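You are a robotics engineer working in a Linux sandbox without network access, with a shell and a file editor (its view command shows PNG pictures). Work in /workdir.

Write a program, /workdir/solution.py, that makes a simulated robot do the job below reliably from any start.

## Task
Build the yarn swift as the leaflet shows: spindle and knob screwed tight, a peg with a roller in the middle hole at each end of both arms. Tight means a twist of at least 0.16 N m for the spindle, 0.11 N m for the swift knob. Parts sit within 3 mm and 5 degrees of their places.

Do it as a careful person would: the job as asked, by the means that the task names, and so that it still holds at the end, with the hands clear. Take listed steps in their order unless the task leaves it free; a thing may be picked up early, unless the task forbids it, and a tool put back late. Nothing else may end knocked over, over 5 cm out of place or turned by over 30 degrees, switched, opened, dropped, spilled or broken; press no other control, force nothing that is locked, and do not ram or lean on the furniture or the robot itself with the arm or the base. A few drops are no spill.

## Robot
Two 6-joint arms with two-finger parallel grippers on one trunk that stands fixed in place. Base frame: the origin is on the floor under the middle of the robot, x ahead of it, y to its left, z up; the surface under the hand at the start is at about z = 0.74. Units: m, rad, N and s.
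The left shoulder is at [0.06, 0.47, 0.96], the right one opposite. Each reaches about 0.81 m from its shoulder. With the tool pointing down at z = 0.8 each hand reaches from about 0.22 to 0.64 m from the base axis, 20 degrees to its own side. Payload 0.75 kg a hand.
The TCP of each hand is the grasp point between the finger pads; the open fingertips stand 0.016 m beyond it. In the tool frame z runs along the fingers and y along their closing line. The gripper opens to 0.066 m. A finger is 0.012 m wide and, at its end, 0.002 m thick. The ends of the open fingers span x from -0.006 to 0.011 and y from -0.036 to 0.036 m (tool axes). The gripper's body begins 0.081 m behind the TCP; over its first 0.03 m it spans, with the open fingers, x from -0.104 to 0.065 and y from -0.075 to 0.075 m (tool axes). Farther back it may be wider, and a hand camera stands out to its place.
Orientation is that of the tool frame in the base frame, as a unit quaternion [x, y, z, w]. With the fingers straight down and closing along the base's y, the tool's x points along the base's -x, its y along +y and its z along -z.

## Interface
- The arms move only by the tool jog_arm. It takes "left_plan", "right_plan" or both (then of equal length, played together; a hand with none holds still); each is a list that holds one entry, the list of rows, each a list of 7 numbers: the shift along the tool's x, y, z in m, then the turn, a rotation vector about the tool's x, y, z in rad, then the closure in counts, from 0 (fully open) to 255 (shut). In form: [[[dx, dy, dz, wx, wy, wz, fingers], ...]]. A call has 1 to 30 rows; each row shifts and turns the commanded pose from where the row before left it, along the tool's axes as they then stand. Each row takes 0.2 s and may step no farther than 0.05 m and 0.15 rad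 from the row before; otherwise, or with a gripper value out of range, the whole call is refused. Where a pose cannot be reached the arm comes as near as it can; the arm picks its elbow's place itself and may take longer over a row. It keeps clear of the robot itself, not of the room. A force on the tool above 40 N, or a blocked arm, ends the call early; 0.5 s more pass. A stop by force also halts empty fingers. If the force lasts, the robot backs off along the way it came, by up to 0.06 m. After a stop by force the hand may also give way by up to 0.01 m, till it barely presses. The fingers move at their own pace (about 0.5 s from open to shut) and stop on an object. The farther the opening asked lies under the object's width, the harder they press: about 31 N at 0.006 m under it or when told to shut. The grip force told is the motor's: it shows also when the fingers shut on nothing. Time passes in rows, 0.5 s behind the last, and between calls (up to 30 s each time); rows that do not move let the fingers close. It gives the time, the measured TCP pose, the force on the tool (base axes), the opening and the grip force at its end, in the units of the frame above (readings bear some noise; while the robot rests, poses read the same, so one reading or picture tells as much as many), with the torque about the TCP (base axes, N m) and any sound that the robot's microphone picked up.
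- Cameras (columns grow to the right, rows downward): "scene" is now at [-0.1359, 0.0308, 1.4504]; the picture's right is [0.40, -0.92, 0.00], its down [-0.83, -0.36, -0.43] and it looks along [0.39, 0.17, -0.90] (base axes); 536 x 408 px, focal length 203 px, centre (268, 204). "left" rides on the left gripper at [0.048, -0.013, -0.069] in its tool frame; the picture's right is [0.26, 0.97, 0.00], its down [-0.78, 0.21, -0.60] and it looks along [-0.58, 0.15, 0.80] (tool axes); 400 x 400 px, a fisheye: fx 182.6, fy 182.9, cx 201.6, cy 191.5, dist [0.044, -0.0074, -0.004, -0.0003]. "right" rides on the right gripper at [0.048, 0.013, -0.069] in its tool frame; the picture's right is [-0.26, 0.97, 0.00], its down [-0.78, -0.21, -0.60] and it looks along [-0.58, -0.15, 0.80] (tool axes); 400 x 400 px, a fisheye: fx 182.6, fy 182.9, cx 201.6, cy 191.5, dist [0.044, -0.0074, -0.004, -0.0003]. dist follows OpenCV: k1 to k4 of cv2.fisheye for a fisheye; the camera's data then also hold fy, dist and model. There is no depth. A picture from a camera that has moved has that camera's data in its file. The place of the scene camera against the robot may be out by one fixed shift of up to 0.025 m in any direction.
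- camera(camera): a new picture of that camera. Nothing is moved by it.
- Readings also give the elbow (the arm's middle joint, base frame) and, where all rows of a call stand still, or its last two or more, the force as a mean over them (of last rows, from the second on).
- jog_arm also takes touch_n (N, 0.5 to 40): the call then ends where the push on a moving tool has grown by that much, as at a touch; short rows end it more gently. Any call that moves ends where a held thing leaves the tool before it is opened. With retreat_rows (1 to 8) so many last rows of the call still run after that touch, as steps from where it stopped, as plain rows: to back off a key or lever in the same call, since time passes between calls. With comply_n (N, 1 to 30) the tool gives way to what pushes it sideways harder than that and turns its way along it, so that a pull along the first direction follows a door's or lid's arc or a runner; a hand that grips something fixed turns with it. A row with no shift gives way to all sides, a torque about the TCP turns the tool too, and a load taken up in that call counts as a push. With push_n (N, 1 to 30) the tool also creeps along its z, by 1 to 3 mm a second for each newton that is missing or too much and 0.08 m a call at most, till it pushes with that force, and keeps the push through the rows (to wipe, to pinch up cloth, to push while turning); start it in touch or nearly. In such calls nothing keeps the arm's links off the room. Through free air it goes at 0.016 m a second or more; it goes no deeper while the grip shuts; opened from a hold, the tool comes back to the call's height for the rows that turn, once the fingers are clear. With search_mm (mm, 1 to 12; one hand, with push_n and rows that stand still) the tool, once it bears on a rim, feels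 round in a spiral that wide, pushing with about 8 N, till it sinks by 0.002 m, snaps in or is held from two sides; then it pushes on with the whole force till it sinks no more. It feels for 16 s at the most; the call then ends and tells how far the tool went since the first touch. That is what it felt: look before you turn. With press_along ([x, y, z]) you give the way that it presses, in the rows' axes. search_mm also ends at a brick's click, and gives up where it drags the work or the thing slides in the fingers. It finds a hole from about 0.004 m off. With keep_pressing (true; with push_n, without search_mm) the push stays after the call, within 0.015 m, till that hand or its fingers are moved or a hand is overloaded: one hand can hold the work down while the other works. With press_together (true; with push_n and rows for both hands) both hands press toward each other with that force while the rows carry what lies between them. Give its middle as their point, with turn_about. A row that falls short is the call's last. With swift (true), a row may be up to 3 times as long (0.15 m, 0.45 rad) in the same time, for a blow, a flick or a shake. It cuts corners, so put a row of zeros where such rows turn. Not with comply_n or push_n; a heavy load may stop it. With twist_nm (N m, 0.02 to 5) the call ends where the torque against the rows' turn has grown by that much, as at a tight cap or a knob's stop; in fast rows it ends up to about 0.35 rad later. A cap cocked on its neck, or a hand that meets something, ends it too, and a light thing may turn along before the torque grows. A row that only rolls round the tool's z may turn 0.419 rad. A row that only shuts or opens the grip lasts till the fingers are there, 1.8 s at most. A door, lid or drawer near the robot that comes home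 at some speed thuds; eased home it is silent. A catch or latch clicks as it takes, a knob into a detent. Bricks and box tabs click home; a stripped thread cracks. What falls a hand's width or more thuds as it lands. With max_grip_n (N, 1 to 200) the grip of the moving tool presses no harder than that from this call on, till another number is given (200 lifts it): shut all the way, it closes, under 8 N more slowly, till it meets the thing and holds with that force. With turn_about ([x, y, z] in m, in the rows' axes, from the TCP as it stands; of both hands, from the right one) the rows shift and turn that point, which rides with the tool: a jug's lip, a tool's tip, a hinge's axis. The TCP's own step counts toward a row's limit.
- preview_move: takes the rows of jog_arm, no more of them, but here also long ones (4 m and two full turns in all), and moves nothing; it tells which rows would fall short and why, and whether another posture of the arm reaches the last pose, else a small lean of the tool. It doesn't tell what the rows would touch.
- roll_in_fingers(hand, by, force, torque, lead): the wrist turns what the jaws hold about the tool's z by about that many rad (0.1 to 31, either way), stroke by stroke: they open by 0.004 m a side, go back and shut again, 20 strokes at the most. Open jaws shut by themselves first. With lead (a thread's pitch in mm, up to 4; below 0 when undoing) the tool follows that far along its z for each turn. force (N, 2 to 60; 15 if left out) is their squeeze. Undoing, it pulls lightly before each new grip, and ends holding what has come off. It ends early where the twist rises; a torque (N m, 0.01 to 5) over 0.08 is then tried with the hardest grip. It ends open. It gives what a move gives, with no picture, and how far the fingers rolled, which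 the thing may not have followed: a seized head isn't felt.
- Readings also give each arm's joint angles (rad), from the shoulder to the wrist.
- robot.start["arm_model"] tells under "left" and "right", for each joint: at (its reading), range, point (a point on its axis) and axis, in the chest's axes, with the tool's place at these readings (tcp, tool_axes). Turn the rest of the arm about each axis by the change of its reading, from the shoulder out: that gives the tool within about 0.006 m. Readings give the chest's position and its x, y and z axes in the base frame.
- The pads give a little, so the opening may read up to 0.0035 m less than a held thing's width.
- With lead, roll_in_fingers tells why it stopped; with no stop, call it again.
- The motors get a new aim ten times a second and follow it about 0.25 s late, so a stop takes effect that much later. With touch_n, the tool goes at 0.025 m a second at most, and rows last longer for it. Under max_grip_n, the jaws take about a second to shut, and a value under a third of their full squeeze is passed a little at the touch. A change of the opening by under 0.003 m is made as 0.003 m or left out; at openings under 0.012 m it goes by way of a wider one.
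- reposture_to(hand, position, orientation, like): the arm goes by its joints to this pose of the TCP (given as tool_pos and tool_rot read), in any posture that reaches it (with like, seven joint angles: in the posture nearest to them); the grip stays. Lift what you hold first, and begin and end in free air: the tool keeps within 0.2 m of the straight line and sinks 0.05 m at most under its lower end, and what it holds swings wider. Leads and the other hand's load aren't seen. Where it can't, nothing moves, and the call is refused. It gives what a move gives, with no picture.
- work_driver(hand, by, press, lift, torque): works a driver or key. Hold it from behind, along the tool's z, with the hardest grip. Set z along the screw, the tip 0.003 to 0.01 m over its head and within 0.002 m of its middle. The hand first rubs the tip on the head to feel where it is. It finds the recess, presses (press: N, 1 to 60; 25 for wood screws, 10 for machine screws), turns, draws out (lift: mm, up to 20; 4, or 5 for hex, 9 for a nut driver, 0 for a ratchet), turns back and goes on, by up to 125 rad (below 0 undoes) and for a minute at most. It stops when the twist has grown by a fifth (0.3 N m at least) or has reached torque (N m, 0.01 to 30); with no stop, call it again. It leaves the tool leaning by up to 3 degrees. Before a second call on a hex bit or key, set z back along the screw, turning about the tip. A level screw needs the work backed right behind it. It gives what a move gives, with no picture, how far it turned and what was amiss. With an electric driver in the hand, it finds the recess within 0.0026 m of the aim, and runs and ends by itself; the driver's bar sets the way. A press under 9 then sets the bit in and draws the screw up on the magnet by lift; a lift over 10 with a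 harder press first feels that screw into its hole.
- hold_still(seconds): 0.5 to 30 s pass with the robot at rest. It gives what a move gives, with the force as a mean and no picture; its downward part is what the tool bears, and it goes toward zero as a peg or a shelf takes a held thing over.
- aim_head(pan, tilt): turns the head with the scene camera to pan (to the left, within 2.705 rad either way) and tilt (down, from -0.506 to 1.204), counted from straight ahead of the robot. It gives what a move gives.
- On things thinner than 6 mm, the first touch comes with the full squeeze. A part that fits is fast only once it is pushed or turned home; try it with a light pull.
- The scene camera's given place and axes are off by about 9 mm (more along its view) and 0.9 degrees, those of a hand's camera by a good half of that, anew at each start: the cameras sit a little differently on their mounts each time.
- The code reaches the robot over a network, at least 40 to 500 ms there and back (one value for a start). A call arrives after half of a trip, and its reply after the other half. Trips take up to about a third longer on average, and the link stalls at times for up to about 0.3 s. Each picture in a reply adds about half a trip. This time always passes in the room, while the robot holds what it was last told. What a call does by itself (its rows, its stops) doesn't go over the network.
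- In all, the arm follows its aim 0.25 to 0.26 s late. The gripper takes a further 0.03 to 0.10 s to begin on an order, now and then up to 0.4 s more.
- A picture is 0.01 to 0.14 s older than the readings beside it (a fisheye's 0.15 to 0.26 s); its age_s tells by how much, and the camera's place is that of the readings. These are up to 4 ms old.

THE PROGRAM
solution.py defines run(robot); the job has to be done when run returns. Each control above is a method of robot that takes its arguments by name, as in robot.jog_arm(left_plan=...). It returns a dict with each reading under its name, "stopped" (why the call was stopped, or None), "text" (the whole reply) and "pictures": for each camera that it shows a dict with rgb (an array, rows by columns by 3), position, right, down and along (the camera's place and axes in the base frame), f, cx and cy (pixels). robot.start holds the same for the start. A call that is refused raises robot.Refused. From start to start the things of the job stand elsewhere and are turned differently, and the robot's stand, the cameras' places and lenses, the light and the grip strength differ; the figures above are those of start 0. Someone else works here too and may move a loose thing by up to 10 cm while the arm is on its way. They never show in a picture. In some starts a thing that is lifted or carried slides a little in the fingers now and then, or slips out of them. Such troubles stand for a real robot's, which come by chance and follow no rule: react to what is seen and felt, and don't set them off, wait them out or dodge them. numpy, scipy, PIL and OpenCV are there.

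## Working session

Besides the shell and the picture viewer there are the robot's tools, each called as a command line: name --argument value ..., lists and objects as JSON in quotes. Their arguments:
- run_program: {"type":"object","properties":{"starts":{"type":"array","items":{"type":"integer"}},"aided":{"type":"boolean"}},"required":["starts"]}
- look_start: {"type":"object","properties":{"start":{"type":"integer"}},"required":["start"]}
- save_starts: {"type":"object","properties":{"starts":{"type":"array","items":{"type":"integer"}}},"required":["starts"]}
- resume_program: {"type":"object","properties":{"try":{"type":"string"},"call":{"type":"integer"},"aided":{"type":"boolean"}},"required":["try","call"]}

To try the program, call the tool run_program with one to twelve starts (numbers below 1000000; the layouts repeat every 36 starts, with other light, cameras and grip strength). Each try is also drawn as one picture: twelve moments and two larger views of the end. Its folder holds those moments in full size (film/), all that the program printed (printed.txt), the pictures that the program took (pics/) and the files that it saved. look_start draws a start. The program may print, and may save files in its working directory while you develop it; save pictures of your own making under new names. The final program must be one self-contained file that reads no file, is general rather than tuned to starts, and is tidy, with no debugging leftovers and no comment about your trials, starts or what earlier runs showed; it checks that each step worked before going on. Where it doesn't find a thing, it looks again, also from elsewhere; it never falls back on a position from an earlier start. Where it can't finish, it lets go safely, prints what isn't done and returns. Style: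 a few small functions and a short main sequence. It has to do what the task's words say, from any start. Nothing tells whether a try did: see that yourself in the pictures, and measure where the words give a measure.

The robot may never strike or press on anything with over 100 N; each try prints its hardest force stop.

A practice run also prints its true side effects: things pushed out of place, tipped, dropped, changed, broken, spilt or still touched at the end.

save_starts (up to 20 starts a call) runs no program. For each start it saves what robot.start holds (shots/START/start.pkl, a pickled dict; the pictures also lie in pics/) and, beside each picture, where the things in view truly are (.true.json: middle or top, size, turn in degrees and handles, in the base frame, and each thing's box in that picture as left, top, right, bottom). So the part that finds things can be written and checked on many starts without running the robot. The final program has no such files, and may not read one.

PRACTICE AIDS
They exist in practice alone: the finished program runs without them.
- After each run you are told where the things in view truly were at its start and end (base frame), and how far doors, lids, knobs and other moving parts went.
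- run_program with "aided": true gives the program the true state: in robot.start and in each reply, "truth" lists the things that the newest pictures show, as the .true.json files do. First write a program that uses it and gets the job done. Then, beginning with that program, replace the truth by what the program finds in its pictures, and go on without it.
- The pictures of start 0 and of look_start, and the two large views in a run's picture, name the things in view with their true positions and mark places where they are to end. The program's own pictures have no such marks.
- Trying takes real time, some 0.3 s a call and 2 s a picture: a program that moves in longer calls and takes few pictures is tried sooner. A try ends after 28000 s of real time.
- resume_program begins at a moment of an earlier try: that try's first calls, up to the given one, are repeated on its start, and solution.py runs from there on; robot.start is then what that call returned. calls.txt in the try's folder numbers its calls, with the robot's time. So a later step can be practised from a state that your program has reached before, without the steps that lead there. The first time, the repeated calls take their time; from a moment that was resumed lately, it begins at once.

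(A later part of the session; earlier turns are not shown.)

run_program --starts '[120,121,122,123,124,125,126,127,128,129,130,131]' --aided true

```text
start 120: the program ran to its end; ended at 2024 s after 1240 calls; force stops 0; side effects: none; picture: runs/036_start120/film.png
truly, at the start (base frame, m): swift base middle [0.376, 0.285, 0.75], turned -85.0 degrees; cross foot middle [0.404, 0.483, 0.75], turned 13.0 degrees; riser sleeve middle [0.518, 0.115, 0.75], turned -108.0 degrees; thrust washer middle [0.252, 0.244, 0.744], turned -118.0 degrees; pale arm middle [0.311, 0.669, 0.75], turned 10.0 degrees; red arm middle [0.317, 0.793, 0.75], turned -180.0 degrees; top washer middle [0.378, 0.02, 0.744], turned 131.0 degrees; wooden peg middle [0.484, 0.009, 0.786], turned -84.0 degrees; yarn roller middle [0.328, 0.129, 0.765], turned -64.0 degrees; wooden peg middle [0.489, -0.036, 0.786], turned -84.0 degrees; yarn roller middle [0.257, 0.05, 0.765], turned -92.0 degrees; wooden peg middle [0.494, -0.081, 0.786], turned -84.0 degrees; yarn roller middle [0.366, -0.074, 0.765], turned -95.0 degrees; wooden peg middle [0.499, -0.125, 0.786], turned -84.0 degrees; yarn roller middle [0.347, -0.149, 0.765], turned -78.0 degrees; spindle middle [0.588, 0.079, 0.751], turned -5.0 degrees
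truly, at the end (base frame, m): swift base middle [0.393, 0.217, 0.75], turned -107.0 degrees; cross foot middle [0.393, 0.217, 0.75], turned -17.0 degrees; riser sleeve middle [0.392, 0.217, 0.786], turned -109.0 degrees; thrust washer middle [0.392, 0.217, 0.8], turned -109.0 degrees; pale arm middle [0.392, 0.217, 0.814], turned -105.0 degrees; red arm middle [0.392, 0.217, 0.814], turned 165.0 degrees; top washer middle [0.392, 0.217, 0.828], turned -32.0 degrees; wooden peg middle [0.353, 0.072, 0.851], turned -94.0 degrees; yarn roller middle [0.353, 0.072, 0.849], turned -95.0 degrees; yarn roller middle [0.248, 0.254, 0.849], turned -89.0 degrees; yarn roller middle [0.432, 0.362, 0.849], turned 88.0 degrees; wooden peg middle [0.538, 0.179, 0.851], turned 26.0 degrees; yarn roller middle [0.538, 0.18, 0.849], turned -5.0 degrees; spindle middle [0.393, 0.217, 0.794], turned -57.0 degrees; swift knob middle [0.393, 0.217, 0.844], turned -123.0 degrees; yarn swift leaflet middle [0.682, 0.436, 0.873], turned -87.0 degrees

start 121: the program ran to its end; ended at 211 s after 101 calls; force stops 0; side effects: none; picture: runs/036_start121/film.png
truly, at the start (base frame, m): swift base middle [0.457, 0.21, 0.75], turned 86.0 degrees; cross foot middle [0.535, 0.4, 0.75], turned -180.0 degrees; riser sleeve middle [0.598, 0.064, 0.75], turned 45.0 degrees; thrust washer middle [0.3, 0.208, 0.744], turned -179.0 degrees; pale arm middle [0.467, 0.476, 0.75], turned -170.0 degrees; red arm middle [0.402, 0.607, 0.75], turned 5.0 degrees; top washer middle [0.334, -0.176, 0.744], turned 15.0 degrees; wooden peg middle [0.534, -0.058, 0.786], turned -90.0 degrees; yarn roller middle [0.432, -0.004, 0.765], turned -97.0 degrees; wooden peg middle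 [0.534, -0.103, 0.786], turned -90.0 degrees; yarn roller middle [0.426, -0.1, 0.765], turned -91.0 degrees; wooden peg middle [0.533, -0.148, 0.786], turned -90.0 degrees; yarn roller middle [0.463, -0.237, 0.765], turned -87.0 degrees; wooden peg middle [0.533, -0.193, 0.786], turned -90.0 degrees; yarn roller middle [0.599, -0.261, 0.765], turned -171.0 degrees; spindle middle [0.661, -0.073, 0.751], turned -25.0 degrees
truly, at the end (base frame, m): swift base middle [0.397, 0.118, 0.75], turned 77.0 degrees; cross foot middle [0.397, 0.118, 0.75], turned 167.0 degrees; riser sleeve middle [0.598, 0.064, 0.75], turned 45.0 degrees; thrust washer middle [0.3, 0.208, 0.744], turned -179.0 degrees; pale arm middle [0.467, 0.476, 0.75], turned -170.0 degrees; red arm middle [0.402, 0.607, 0.75], turned 5.0 degrees; top washer middle [0.334, -0.176, 0.744], turned 15.0 degrees; wooden peg middle [0.534, -0.058, 0.786], turned -90.0 degrees; yarn roller middle [0.432, -0.004, 0.765], turned -97.0 degrees; wooden peg middle [0.534, -0.103, 0.786], turned -90.0 degrees; yarn roller middle [0.426, -0.1, 0.765], turned -91.0 degrees; wooden peg middle [0.533, -0.148, 0.786], turned -90.0 degrees; yarn roller middle [0.463, -0.237, 0.765], turned -87.0 degrees; wooden peg middle [0.533, -0.193, 0.786], turned -90.0 degrees; yarn roller middle [0.599, -0.261, 0.765], turned -171.0 degrees; spindle middle [0.661, -0.073, 0.751], turned -25.0 degrees
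FAILED too much trouble

start 122: the program ran to its end; ended at 581 s after 381 calls; force stops 0; side effects: none; picture: runs/036_start122/film.png
truly, at the start (base frame, m): swift base middle [0.415, 0.139, 0.75], turned -20.0 degrees; cross foot middle [0.534, 0.358, 0.75], turned 101.0 degrees; riser sleeve middle [0.448, -0.055, 0.75], turned -135.0 degrees; thrust washer middle [0.244, -0.016, 0.744], turned -32.0 degrees; pale arm middle [0.406, 0.539, 0.75], turned 0.0 degrees; red arm middle [0.429, 0.636, 0.75], turned -169.0 degrees; top washer middle [0.611, -0.144, 0.744], turned 39.0 degrees; wooden peg middle [0.518, -0.068, 0.786], turned -89.0 degrees; yarn roller middle [0.424, 0.02, 0.765], turned -93.0 degrees; wooden peg middle [0.519, -0.113, 0.786], turned -89.0 degrees; yarn roller middle [0.483, 0.044, 0.765], turned -69.0 degrees; wooden peg middle [0.52, -0.158, 0.786], turned -89.0 degrees; yarn roller middle [0.376, -0.098, 0.765], turned -66.0 degrees; wooden peg middle [0.521, -0.203, 0.786], turned -89.0 degrees; yarn roller middle [0.287, -0.214, 0.765], turned -93.0 degrees; spindle middle [0.606, 0.05, 0.751], turned -1.0 degrees
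truly, at the end (base frame, m): swift base middle [0.412, 0.142, 0.75], turned -19.0 degrees; cross foot middle [0.412, 0.142, 0.75], turned 72.0 degrees; thrust washer middle [0.411, 0.142, 0.8], turned 82.0 degrees; pale arm middle [0.406, 0.539, 0.75], turned 0.0 degrees; red arm middle [0.429, 0.636, 0.75], turned -169.0 degrees; top washer middle [0.611, -0.144, 0.744], turned 39.0 degrees; wooden peg middle [0.518, -0.068, 0.786], turned -89.0 degrees; yarn roller middle [0.424, 0.02, 0.765], turned -93.0 degrees; wooden peg middle [0.519, -0.113, 0.786], turned -89.0 degrees; yarn roller middle [0.482, 0.044, 0.765], turned -69.0 degrees; wooden peg middle [0.52, -0.158, 0.786], turned -89.0 degrees; yarn roller middle [0.376, -0.098, 0.765], turned -66.0 degrees; wooden peg middle [0.521, -0.203, 0.786], turned -89.0 degrees; yarn roller middle [0.287, -0.214, 0.765], turned -93.0 degrees; spindle middle [0.412, 0.142, 0.794], turned -150.0 degrees; swift knob middle [0.409, -0.233, 0.75], turned -127.0 degrees
FAILED too much trouble

start 123: the program ran to its end; ended at 2278 s after 1481 calls; force stops 0; side effects: none; picture: runs/036_start123/film.png
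truly, at the start (base frame, m): swift base middle [0.396, 0.202, 0.75], turned -77.0 degrees; cross foot middle [0.535, 0.148, 0.75], turned 110.0 degrees; riser sleeve middle [0.488, -0.016, 0.75], turned -66.0 degrees; thrust washer middle [0.414, -0.318, 0.744], turned -29.0 degrees; pale arm middle [0.497, 0.459, 0.75], turned -5.0 degrees; red arm middle [0.572, 0.625, 0.75], turned -10.0 degrees; top washer middle [0.648, -0.202, 0.744], turned 149.0 degrees; wooden peg middle [0.514, -0.166, 0.786], turned -97.0 degrees; yarn roller middle [0.287, -0.034, 0.765], turned -80.0 degrees; wooden peg middle [0.509, -0.211, 0.786], turned -97.0 degrees; yarn roller middle [0.347, -0.114, 0.765], turned -83.0 degrees; wooden peg middle [0.504, -0.256, 0.786], turned -97.0 degrees; yarn roller middle [0.367, -0.183, 0.765], turned -71.0 degrees; wooden peg middle [0.499, -0.3, 0.786], turned -97.0 degrees; yarn roller middle [0.246, -0.2, 0.765], turned -91.0 degrees; spindle middle [0.442, -0.099, 0.751], turned 136.0 degrees
truly, at the end (base frame, m): swift base middle [0.401, 0.128, 0.75], turned -106.0 degrees; cross foot middle [0.402, 0.128, 0.75], turned 164.0 degrees; pale arm middle [0.401, 0.128, 0.814], turned -107.0 degrees; red arm middle [0.401, 0.128, 0.814], turned 162.0 degrees; yarn roller middle [0.358, -0.017, 0.849], turned 52.0 degrees; wooden peg middle [0.257, 0.175, 0.851], turned 168.0 degrees; yarn roller middle [0.257, 0.175, 0.849], turned 171.0 degrees; wooden peg middle [0.443, 0.27, 0.851], turned 110.0 degrees; yarn roller middle [0.443, 0.271, 0.849], turned 141.0 degrees; yarn roller middle [0.543, 0.082, 0.849], turned -1.0 degrees; swift knob middle [0.401, 0.128, 0.844], turned -115.0 degrees; peg block middle [0.503, -0.218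, 0.751], turned -97.0 degrees

start 124: the program ran to its end; ended at 2224 s after 1321 calls; force stops 0; side effects: none; picture: runs/036_start124/film.png
truly, at the start (base frame, m): swift base middle [0.395, 0.25, 0.75], turned 102.0 degrees; cross foot middle [0.566, 0.253, 0.75], turned -91.0 degrees; riser sleeve middle [0.359, -0.126, 0.75], turned 112.0 degrees; thrust washer middle [0.525, 0.049, 0.744], turned 157.0 degrees; pale arm middle [0.532, 0.604, 0.75], turned -13.0 degrees; red arm middle [0.514, 0.714, 0.75], turned -12.0 degrees; top washer middle [0.378, -0.311, 0.744], turned 168.0 degrees; wooden peg middle [0.5, -0.069, 0.786], turned -92.0 degrees; yarn roller middle [0.388, 0.052, 0.765], turned -101.0 degrees; wooden peg middle [0.499, -0.114, 0.786], turned -92.0 degrees; yarn roller middle [0.415, -0.003, 0.765], turned -99.0 degrees; wooden peg middle [0.497, -0.159, 0.786], turned -92.0 degrees; yarn roller middle [0.255, 0.013, 0.765], turned -109.0 degrees; wooden peg middle [0.496, -0.204, 0.786], turned -92.0 degrees; yarn roller middle [0.34, -0.068, 0.765], turned -101.0 degrees; spindle middle [0.623, 0.058, 0.751], turned -77.0 degrees
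truly, at the end (base frame, m): swift base middle [0.396, 0.141, 0.75], turned -149.0 degrees; cross foot middle [0.396, 0.141, 0.75], turned 122.0 degrees; pale arm middle [0.396, 0.142, 0.814], turned 33.0 degrees; red arm middle [0.396, 0.142, 0.814], turned -58.0 degrees; wooden peg middle [0.271, 0.058, 0.851], turned -69.0 degrees; yarn roller middle [0.477, 0.016, 0.849], turned -25.0 degrees; yarn roller middle [0.316, 0.268, 0.849], turned 160.0 degrees; wooden peg middle [0.521, 0.224, 0.851], turned 119.0 degrees; yarn roller middle [0.271, 0.058, 0.849], turned -17.0 degrees; wooden peg middle [0.477, 0.016, 0.851], turned 45.0 degrees; yarn roller middle [0.521, 0.224, 0.849], turned 86.0 degrees; swift knob middle [0.396, 0.141, 0.844], turned -109.0 degrees; peg block middle [0.495, -0.116, 0.751], turned -93.0 degrees

start 125: the program ran to its end; ended at 1292 s after 674 calls; force stops 1, the hardest at 42 N; side effects: swift upper is still touched; picture: runs/036_start125/film.png
truly, at the start (base frame, m): swift base middle [0.467, 0.214, 0.75], turned 62.0 degrees; cross foot middle [0.527, 0.473, 0.75], turned 152.0 degrees; riser sleeve middle [0.356, 0.387, 0.75], turned 75.0 degrees; thrust washer middle [0.387, -0.127, 0.744], turned 7.0 degrees; pale arm middle [0.519, 0.604, 0.75], turned -13.0 degrees; red arm middle [0.599, 0.724, 0.75], turned 155.0 degrees; top washer middle [0.327, 0.236, 0.744], turned 58.0 degrees; wooden peg middle [0.562, -0.09, 0.786], turned -94.0 degrees; yarn roller middle [0.352, 0.092, 0.765], turned -125.0 degrees; wooden peg middle [0.559, -0.135, 0.786], turned -94.0 degrees; yarn roller middle [0.3, -0.03, 0.765], turned -122.0 degrees; wooden peg middle [0.556, -0.18, 0.786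], turned -94.0 degrees; yarn roller middle [0.393, -0.065, 0.765], turned -105.0 degrees; wooden peg middle [0.553, -0.225, 0.786], turned -94.0 degrees; yarn roller middle [0.445, -0.171, 0.765], turned -107.0 degrees; spindle middle [0.483, 0.008, 0.751], turned 139.0 degrees
truly, at the end (base frame, m): swift base middle [0.412, 0.163, 0.75], turned 84.0 degrees; cross foot middle [0.412, 0.163, 0.75], turned 175.0 degrees; thrust washer middle [0.412, 0.163, 0.8], turned 61.0 degrees; pale arm middle [0.412, 0.163, 0.814], turned -92.0 degrees; red arm middle [0.491, 0.502, 0.751], turned -4.0 degrees; top washer middle [0.327, 0.236, 0.744], turned 58.0 degrees; wooden peg middle [0.562, -0.09, 0.786], turned -94.0 degrees; yarn roller middle [0.352, 0.092, 0.765], turned -125.0 degrees; wooden peg middle [0.559, -0.135, 0.786], turned -94.0 degrees; yarn roller middle [0.3, -0.03, 0.765], turned -122.0 degrees; wooden peg middle [0.556, -0.18, 0.786], turned -94.0 degrees; yarn roller middle [0.393, -0.065, 0.765], turned -105.0 degrees; wooden peg middle [0.553, -0.225, 0.786], turned -94.0 degrees; yarn roller middle [0.445, -0.171, 0.765], turned -107.0 degrees; spindle middle [0.412, 0.163, 0.794], turned -86.0 degrees; swift knob middle [0.275, 0.037, 0.75], turned 23.0 degrees
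FAILED too much trouble

start 126: the program ran to its end; ended at 325 s after 133 calls; force stops 0; side effects: none; picture: runs/036_start126/film.png
truly, at the start (base frame, m): swift base middle [0.588, 0.13, 0.75], turned -86.0 degrees; cross foot middle [0.43, 0.39, 0.75], turned 58.0 degrees; riser sleeve middle [0.472, 0.181, 0.75], turned 33.0 degrees; thrust washer middle [0.399, 0.142, 0.744], turned -107.0 degrees; pale arm middle [0.592, 0.545, 0.75], turned 178.0 degrees; red arm middle [0.494, 0.632, 0.75], turned -4.0 degrees; top washer middle [0.315, -0.123, 0.744], turned 154.0 degrees; wooden peg middle [0.601, -0.118, 0.786], turned -108.0 degrees; yarn roller middle [0.448, -0.036, 0.765], turned -94.0 degrees; wooden peg middle [0.587, -0.161, 0.786], turned -108.0 degrees; yarn roller middle [0.352, -0.073, 0.765], turned -109.0 degrees; wooden peg middle [0.573, -0.203, 0.786], turned -108.0 degrees; yarn roller middle [0.424, -0.089, 0.765], turned -131.0 degrees; wooden peg middle [0.559, -0.246, 0.786], turned -108.0 degrees; yarn roller middle [0.306, -0.238, 0.765], turned -105.0 degrees; spindle middle [0.615, -0.075, 0.796], turned -108.0 degrees
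truly, at the end (base frame, m): swift base middle [0.588, 0.13, 0.75], turned -86.0 degrees; cross foot middle [0.43, 0.39, 0.75], turned 58.0 degrees; riser sleeve middle [0.472, 0.181, 0.75], turned 33.0 degrees; thrust washer middle [0.399, 0.142, 0.744], turned -107.0 degrees; pale arm middle [0.592, 0.545, 0.75], turned 178.0 degrees; red arm middle [0.494, 0.632, 0.75], turned -4.0 degrees; top washer middle [0.315, -0.123, 0.744], turned 154.0 degrees; wooden peg middle [0.601, -0.118, 0.786], turned -108.0 degrees; yarn roller middle [0.448, -0.036, 0.765], turned -94.0 degrees; wooden peg middle [0.587, -0.161, 0.786], turned -108.0 degrees; yarn roller middle [0.352, -0.073, 0.765], turned -109.0 degrees; wooden peg middle [0.573, -0.203, 0.786], turned -108.0 degrees; yarn roller middle [0.424, -0.089, 0.765], turned -131.0 degrees; wooden peg middle [0.559, -0.246, 0.786], turned -108.0 degrees; yarn roller middle [0.306, -0.238, 0.765], turned -105.0 degrees; spindle middle [0.615, -0.075, 0.796], turned -108.0 degrees
FAILED the spindle is not to be found

start 127: the program ran to its end; ended at 488 s after 221 calls; force stops 0; side effects: none; picture: runs/036_start127/film.png
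truly, at the start (base frame, m): swift base middle [0.556, 0.12, 0.75], turned -22.0 degrees; cross foot middle [0.56, 0.32, 0.75], turned -150.0 degrees; riser sleeve middle [0.583, 0.018, 0.75], turned -46.0 degrees; thrust washer middle [0.352, -0.086, 0.744], turned 166.0 degrees; pale arm middle [0.618, 0.49, 0.75], turned -5.0 degrees; red arm middle [0.571, 0.581, 0.75], turned -12.0 degrees; top washer middle [0.562, -0.363, 0.744], turned -108.0 degrees; wooden peg middle [0.568, -0.129, 0.786], turned -93.0 degrees; yarn roller middle [0.293, -0.016, 0.765], turned -77.0 degrees; wooden peg middle [0.565, -0.174, 0.786], turned -93.0 degrees; yarn roller middle [0.442, -0.112, 0.765], turned -86.0 degrees; wooden peg middle [0.563, -0.219, 0.786], turned -93.0 degrees; yarn roller middle [0.349, -0.175, 0.765], turned -84.0 degrees; wooden peg middle [0.56, -0.264, 0.786], turned -93.0 degrees; yarn roller middle [0.447, -0.207, 0.765], turned 113.0 degrees; spindle middle [0.498, -0.086, 0.751], turned -14.0 degrees
truly, at the end (base frame, m): swift base middle [0.417, 0.132, 0.75], turned -130.0 degrees; cross foot middle [0.417, 0.132, 0.75], turned 140.0 degrees; riser sleeve middle [0.583, 0.018, 0.75], turned -46.0 degrees; thrust washer middle [0.352, -0.086, 0.744], turned 166.0 degrees; pale arm middle [0.618, 0.49, 0.75], turned -5.0 degrees; red arm middle [0.571, 0.581, 0.75], turned -12.0 degrees; top washer middle [0.562, -0.363, 0.744], turned -108.0 degrees; wooden peg middle [0.568, -0.129, 0.786], turned -93.0 degrees; yarn roller middle [0.293, -0.016, 0.765], turned -77.0 degrees; wooden peg middle [0.565, -0.174, 0.786], turned -93.0 degrees; yarn roller middle [0.442, -0.112, 0.765], turned -86.0 degrees; wooden peg middle [0.563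, -0.219, 0.786], turned -93.0 degrees; yarn roller middle [0.349, -0.175, 0.765], turned -84.0 degrees; wooden peg middle [0.56, -0.264, 0.786], turned -93.0 degrees; yarn roller middle [0.472, -0.131, 0.755], turned 157.0 degrees; spindle middle [0.445, -0.253, 0.751], turned 18.0 degrees
FAILED too much trouble

start 128: the program ran to its end; ended at 2096 s after 1282 calls; force stops 0; side effects: none; picture: runs/036_start128/film.png
truly, at the start (base frame, m): swift base middle [0.362, 0.079, 0.75], turned -95.0 degrees; cross foot middle [0.376, 0.288, 0.75], turned -8.0 degrees; riser sleeve middle [0.306, -0.119, 0.75], turned 137.0 degrees; thrust washer middle [0.231, 0.066, 0.744], turned 144.0 degrees; pale arm middle [0.407, 0.371, 0.75], turned -6.0 degrees; red arm middle [0.416, 0.563, 0.75], turned 24.0 degrees; top washer middle [0.528, -0.405, 0.744], turned -179.0 degrees; wooden peg middle [0.542, -0.193, 0.786], turned -81.0 degrees; yarn roller middle [0.455, -0.175, 0.765], turned -123.0 degrees; wooden peg middle [0.549, -0.237, 0.786], turned -81.0 degrees; yarn roller middle [0.304, -0.196, 0.765], turned -118.0 degrees; wooden peg middle [0.556, -0.281, 0.786], turned -81.0 degrees; yarn roller middle [0.278, -0.315, 0.765], turned -107.0 degrees; wooden peg middle [0.564, -0.326, 0.786], turned -81.0 degrees; yarn roller middle [0.252, -0.376, 0.765], turned -81.0 degrees; spindle middle [0.573, -0.137, 0.751], turned -133.0 degrees
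truly, at the end (base frame, m): swift base middle [0.423, 0.132, 0.75], turned -134.0 degrees; cross foot middle [0.423, 0.132, 0.75], turned -43.0 degrees; pale arm middle [0.423, 0.132, 0.814], turned -133.0 degrees; red arm middle [0.423, 0.132, 0.814], turned -43.0 degrees; top washer middle [0.423, 0.132, 0.828], turned 55.0 degrees; yarn roller middle [0.525, 0.243, 0.849], turned 74.0 degrees; yarn roller middle [0.312, 0.237, 0.85], turned 54.0 degrees; yarn roller middle [0.326, 0.023, 0.911], turned 123.0 degrees; swift knob middle [0.423, 0.132, 0.844], turned -99.0 degrees; peg block middle [0.545, -0.238, 0.751], turned -82.0 degrees; yarn swift leaflet middle [0.737, -0.035, 0.873], turned -95.0 degrees; succulent middle [0.784, 0.52, 0.792], turned -82.0 degrees
FAILED too much trouble

start 129: the program ran to its end; ended at 2065 s after 1228 calls; force stops 0; side effects: none; picture: runs/036_start129/film.png
truly, at the start (base frame, m): swift base middle [0.436, 0.273, 0.75], turned 20.0 degrees; cross foot middle [0.369, 0.42, 0.75], turned 24.0 degrees; riser sleeve middle [0.371, 0.155, 0.75], turned 53.0 degrees; thrust washer middle [0.493, -0.202, 0.744], turned 44.0 degrees; pale arm middle [0.454, 0.547, 0.75], turned 11.0 degrees; red arm middle [0.43, 0.724, 0.75], turned -28.0 degrees; top washer middle [0.49, 0.041, 0.744], turned -139.0 degrees; wooden peg middle [0.575, 0.034, 0.786], turned -85.0 degrees; yarn roller middle [0.312, 0.134, 0.765], turned -125.0 degrees; wooden peg middle [0.579, -0.011, 0.786], turned -85.0 degrees; yarn roller middle [0.366, 0.01, 0.765], turned -79.0 degrees; wooden peg middle [0.583, -0.056, 0.786], turned -85.0 degrees; yarn roller middle [0.264, -0.071, 0.765], turned -103.0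 degrees; wooden peg middle [0.587, -0.101, 0.786], turned -85.0 degrees; yarn roller middle [0.362, -0.11, 0.765], turned -75.0 degrees; spindle middle [0.571, 0.079, 0.796], turned -85.0 degrees
truly, at the end (base frame, m): swift base middle [0.404, 0.18, 0.75], turned -128.0 degrees; cross foot middle [0.404, 0.18, 0.75], turned -37.0 degrees; riser sleeve middle [0.404, 0.181, 0.786], turned 14.0 degrees; thrust washer middle [0.404, 0.181, 0.8], turned -31.0 degrees; pale arm middle [0.404, 0.181, 0.814], turned -128.0 degrees; red arm middle [0.404, 0.181, 0.814], turned -37.0 degrees; top washer middle [0.405, 0.181, 0.828], turned 165.0 degrees; wooden peg middle [0.311, 0.063, 0.851], turned -94.0 degrees; yarn roller middle [0.311, 0.063, 0.849], turned -146.0 degrees; yarn roller middle [0.285, 0.272, 0.849], turned -176.0 degrees; yarn roller middle [0.522, 0.091, 0.849], turned 31.0 degrees; wooden peg middle [0.522, 0.091, 0.851], turned 19.0 degrees; yarn roller middle [0.497, 0.299, 0.849], turned 136.0 degrees; spindle middle [0.404, 0.18, 0.794], turned -49.0 degrees; swift knob middle [0.404, 0.18, 0.844], turned 161.0 degrees

start 130: the program ran to its end; ended at 1877 s after 1283 calls; force stops 0; side effects: none; picture: runs/036_start130/film.png
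truly, at the start (base frame, m): swift base middle [0.348, 0.278, 0.75], turned -93.0 degrees; cross foot middle [0.474, 0.315, 0.75], turned -93.0 degrees; riser sleeve middle [0.258, 0.33, 0.75], turned 149.0 degrees; thrust washer middle [0.289, -0.019, 0.744], turned -122.0 degrees; pale arm middle [0.529, 0.588, 0.75], turned 4.0 degrees; red arm middle [0.379, 0.742, 0.75], turned 13.0 degrees; top washer middle [0.283, 0.193, 0.744], turned 90.0 degrees; wooden peg middle [0.527, 0.076, 0.786], turned -96.0 degrees; yarn roller middle [0.371, 0.091, 0.765], turned -94.0 degrees; wooden peg middle [0.523, 0.031, 0.786], turned -96.0 degrees; yarn roller middle [0.432, 0.017, 0.765], turned -85.0 degrees; wooden peg middle [0.519, -0.014, 0.786], turned -96.0 degrees; yarn roller middle [0.443, 0.069, 0.765], turned -82.0 degrees; wooden peg middle [0.514, -0.059, 0.786], turned -96.0 degrees; yarn roller middle [0.497, -0.12, 0.765], turned -65.0 degrees; spindle middle [0.532, 0.12, 0.796], turned -96.0 degrees
truly, at the end (base frame, m): swift base middle [0.388, 0.245, 0.75], turned -103.0 degrees; cross foot middle [0.388, 0.245, 0.75], turned -12.0 degrees; thrust washer middle [0.388, 0.246, 0.8], turned -56.0 degrees; pale arm middle [0.388, 0.246, 0.814], turned -102.0 degrees; red arm middle [0.388, 0.246, 0.814], turned -10.0 degrees; top washer middle [0.388, 0.246, 0.828], turned -28.0 degrees; wooden peg middle [0.358, 0.099, 0.851], turned 154.0 degrees; yarn roller middle [0.418, 0.393, 0.849], turned 164.0 degrees; yarn roller middle [0.24, 0.273, 0.849], turned -104.0 degrees; yarn roller middle [0.358, 0.1, 0.849], turned -110.0 degrees; wooden peg middle [0.534, 0.219, 0.851], turned 28.0 degrees; yarn roller middle [0.534, 0.219, 0.849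], turned 73.0 degrees; spindle middle [0.388, 0.245, 0.794], turned -86.0 degrees; swift knob middle [0.388, 0.245, 0.844], turned -123.0 degrees

start 131: the program ran to its end; ended at 1985 s after 1208 calls; force stops 0; side effects: none; picture: runs/036_start131/film.png
truly, at the start (base frame, m): swift base middle [0.45, 0.101, 0.75], turned -170.0 degrees; cross foot middle [0.528, 0.362, 0.75], turned 12.0 degrees; riser sleeve middle [0.332, 0.226, 0.75], turned -29.0 degrees; thrust washer middle [0.241, -0.137, 0.744], turned 89.0 degrees; pale arm middle [0.462, 0.458, 0.75], turned -6.0 degrees; red arm middle [0.511, 0.546, 0.75], turned -21.0 degrees; top washer middle [0.229, 0.124, 0.744], turned 53.0 degrees; wooden peg middle [0.453, -0.086, 0.786], turned -91.0 degrees; yarn roller middle [0.321, -0.06, 0.765], turned -84.0 degrees; wooden peg middle [0.452, -0.131, 0.786], turned -91.0 degrees; yarn roller middle [0.348, -0.123, 0.765], turned -79.0 degrees; wooden peg middle [0.451, -0.176, 0.786], turned -91.0 degrees; yarn roller middle [0.364, -0.251, 0.765], turned -103.0 degrees; wooden peg middle [0.45, -0.221, 0.786], turned -91.0 degrees; yarn roller middle [0.282, -0.345, 0.765], turned 53.0 degrees; spindle middle [0.595, -0.087, 0.751], turned -19.0 degrees
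truly, at the end (base frame, m): swift base middle [0.41, 0.151, 0.75], turned -103.0 degrees; cross foot middle [0.41, 0.151, 0.75], turned -13.0 degrees; pale arm middle [0.41, 0.152, 0.814], turned -100.0 degrees; red arm middle [0.41, 0.152, 0.814], turned -11.0 degrees; top washer middle [0.41, 0.152, 0.828], turned 163.0 degrees; wooden peg middle [0.383, 0.004, 0.851], turned -79.0 degrees; yarn roller middle [0.382, 0.004, 0.849], turned -106.0 degrees; yarn roller middle [0.437, 0.299, 0.849], turned 91.0 degrees; wooden peg middle [0.437, 0.299, 0.851], turned 96.0 degrees; yarn roller middle [0.557, 0.124, 0.849], turned 29.0 degrees; yarn roller middle [0.262, 0.179, 0.849], turned 86.0 degrees; swift knob middle [0.41, 0.151, 0.844], turned 122.0 degrees; peg block middle [0.448, -0.14, 0.751], turned -93.0 degrees
```

```bash
cd /workdir && df -h . | tail -1 && ls runs | tail -20 && wc -l src/*.py dev/harness.py && cat dev/sm.py
```

```text
/dev/vda        252G   30G   52G  37% /
031_start7
032_start0
032_start1
032_start7
032_start9
033_start7
034_start7
035_start7
036_start120
036_start121
036_start122
036_start123
036_start124
036_start125
036_start126
036_start127
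036_start128
036_start129
036_start130
036_start131
   97 src/a_geometry.py
  124 src/b_parts.py
  193 src/c_vision.py
  171 src/d_filter.py
  198 src/e_arm.py
  181 src/f_plan.py
  144 src/g_find.py
  331 src/h_skills.py
  227 src/i_work.py
   89 src/j_main.py
  101 dev/harness.py
 1856 total
import sys,glob,re
# sm.py RUN [starts]: one compact paragraph per start
run=int(sys.argv[1])
for d in sorted(glob.glob('/workdir/runs/%03d_start*'%run),key=lambda d:int(d.split('start')[-1].split('_')[0])):
    s=d.split('start')[-1]
    if sys.argv[2:] and s not in sys.argv[2:]: continue
    out=[]
    def add(n,x):
        if out and out[-1][1]==x: out[-1][2]+=1
        else: out.append([n,x,1])
    def sh(t):
        for a,b in (('wooden ',''),('yarn ',''),('swift ',''),('riser ',''),('thrust washer','thrust'),('top ',''),('cross ',''),('the ',''),(' is not where it was thought to be',' lost'),(' cannot be put in place as it is held',' badhold'),('no hand can get ','NOROUTE '),(' to its place','')): t=t.replace(a,b)
        return t
    for l in open(d+'/log.txt'):
        m=re.match(r'\[(\d+) (\d+)\] (\S+) ?(.*)',l)
        if not m: continue
        n,t,k,r=m.groups()
        if k=='STEP': add(n,'|'+r.split()[0].split('_')[-1].upper())
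        elif k=='TROUBLE': add(n,'!'+sh(r)[:40])
        elif k=='MISSING': add(n,'miss '+sh(r).replace("'",''))
        elif k=='NOT': add(n,'ns '+sh(r[5:]).split()[0])
        elif k=='SHIFTED': add(n,'shift '+sh(r).split()[0])
        elif k=='RETRY': add(n,'retry '+sh(r).split()[0])
        elif k=='sink' and r[0] in '23': add(n,'stir'+r[0])
        elif k=='STROKE':
            b=float(r.split('best')[1].split()[0]); add(n,'s' if b<.1 else 'T%.2f'%b)
        elif k=='PRESSED': add(n,'P'+r.replace('[',' ').split()[2])
        elif k in('FAILED','FINISHED'): add(n,k+' '+sh(r)[:60]+' t=%s'%t)
    print('==',s,' '.join(('%s:'%n if x[0] not in 'sT' or x[:2] in('st','sh') else '')+x+('*%d'%c if c>1 else '') for n,x,c in out)[:int(__import__('os').environ.get('W',1500))])
```

```bash
cd /workdir && python3 dev/sm.py 36 2>&1 | cut -c1-200 | head -150
```

```text
== 120 0:|SURVEY 45:|CROSS 122:|SPINDLE s*4 T0.27 T0.24 361:|ARMS 476:stir2 477:stir3 477:retry pale 479:shift pale 522:stir2 523:stir3 523:retry red 567:|KNOB s*7 T0.28 T0.25 835:|PEGS 886:P0.9*2 992
== 121 0:|SURVEY 45:|CROSS 84:shift foot 97:|SPINDLE 97:!NOROUTE spindle*8 101:FAILED too much trouble t=211
== 122 0:|SURVEY 45:|CROSS 73:stir2 79:|SPINDLE s*5 T0.27*2 316:|ARMS 379:!NOROUTE washer*8 381:FAILED too much trouble t=581
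== 123 0:|SURVEY 45:|CROSS 97:stir2 98:stir3 98:retry foot 109:stir2 110:stir3 110:retry foot 125:stir2 126:stir3 132:|SPINDLE s T0.19 s*3 T0.23*2 421:|ARMS 588:ns red 588:!red arm lost 592:ns red 592
== 124 0:|SURVEY 45:|CROSS 122:|SPINDLE 125:shift spindle s*4 T0.23 T0.24 342:|ARMS 514:stir2 515:stir3 515:retry red 529:stir2 530:stir3 530:retry red 543:stir2 544:stir3 544:retry red 548:ns red 548
== 125 0:|SURVEY 44:miss [spindle, peg, peg, peg, peg]*6 57:miss [peg, peg, peg, peg]*3 63:miss [peg, peg block, peg, peg, peg]*8 80:miss [peg] 83:|CROSS 134:|SPINDLE 146:shift spindle s*6 T0.26 T0.25
== 126 0:|SURVEY 44:miss [spindle]*42 133:FAILED spindle is not to be found t=324
== 127 0:|SURVEY 45:|CROSS 98:|SPINDLE 115:ns spindle 122:miss [roller]*47 221:FAILED too much trouble t=487
== 128 0:|SURVEY 44:miss [red arm, knob]*10 65:miss [knob]*7 81:|CROSS 131:|SPINDLE s*4 T0.23 T0.28 366:|ARMS 483:stir2 484:stir3 484:retry pale 497:stir2 498:stir3 498:retry pale 500:shift pale 583:|
== 129 0:|SURVEY 44:miss [spindle, roller, roller] 46:miss [spindle, roller]*34 120:|CROSS 165:ns base 165:!base lost 166:miss [base] 198:|SPINDLE s*4 T0.22 T0.26 379:|ARMS 588:|KNOB s*7 T0.45 T0.35 8
== 130 0:|SURVEY 45:|CROSS 124:|SPINDLE s*5 T0.26 T0.25 473:|ARMS 647:|KNOB s*7 T0.20 T0.23 875:|PEGS 915:P0.4 969:P0.9 1026:P1.2 1083:P0.8 1084:|ROLLERS 1283:FINISHED real 2622 t=1876
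== 131 0:|SURVEY 45:|CROSS 99:|SPINDLE s*4 T0.27 T0.22 284:|ARMS 513:|KNOB s*7 T0.17 T0.25 772:|PEGS 774:shift pale 825:P0.1 857:ns peg 888:P0.5 929:ns peg 958:P-0.1 1011:P0.5 1012:|ROLLERS 1177:shift
```

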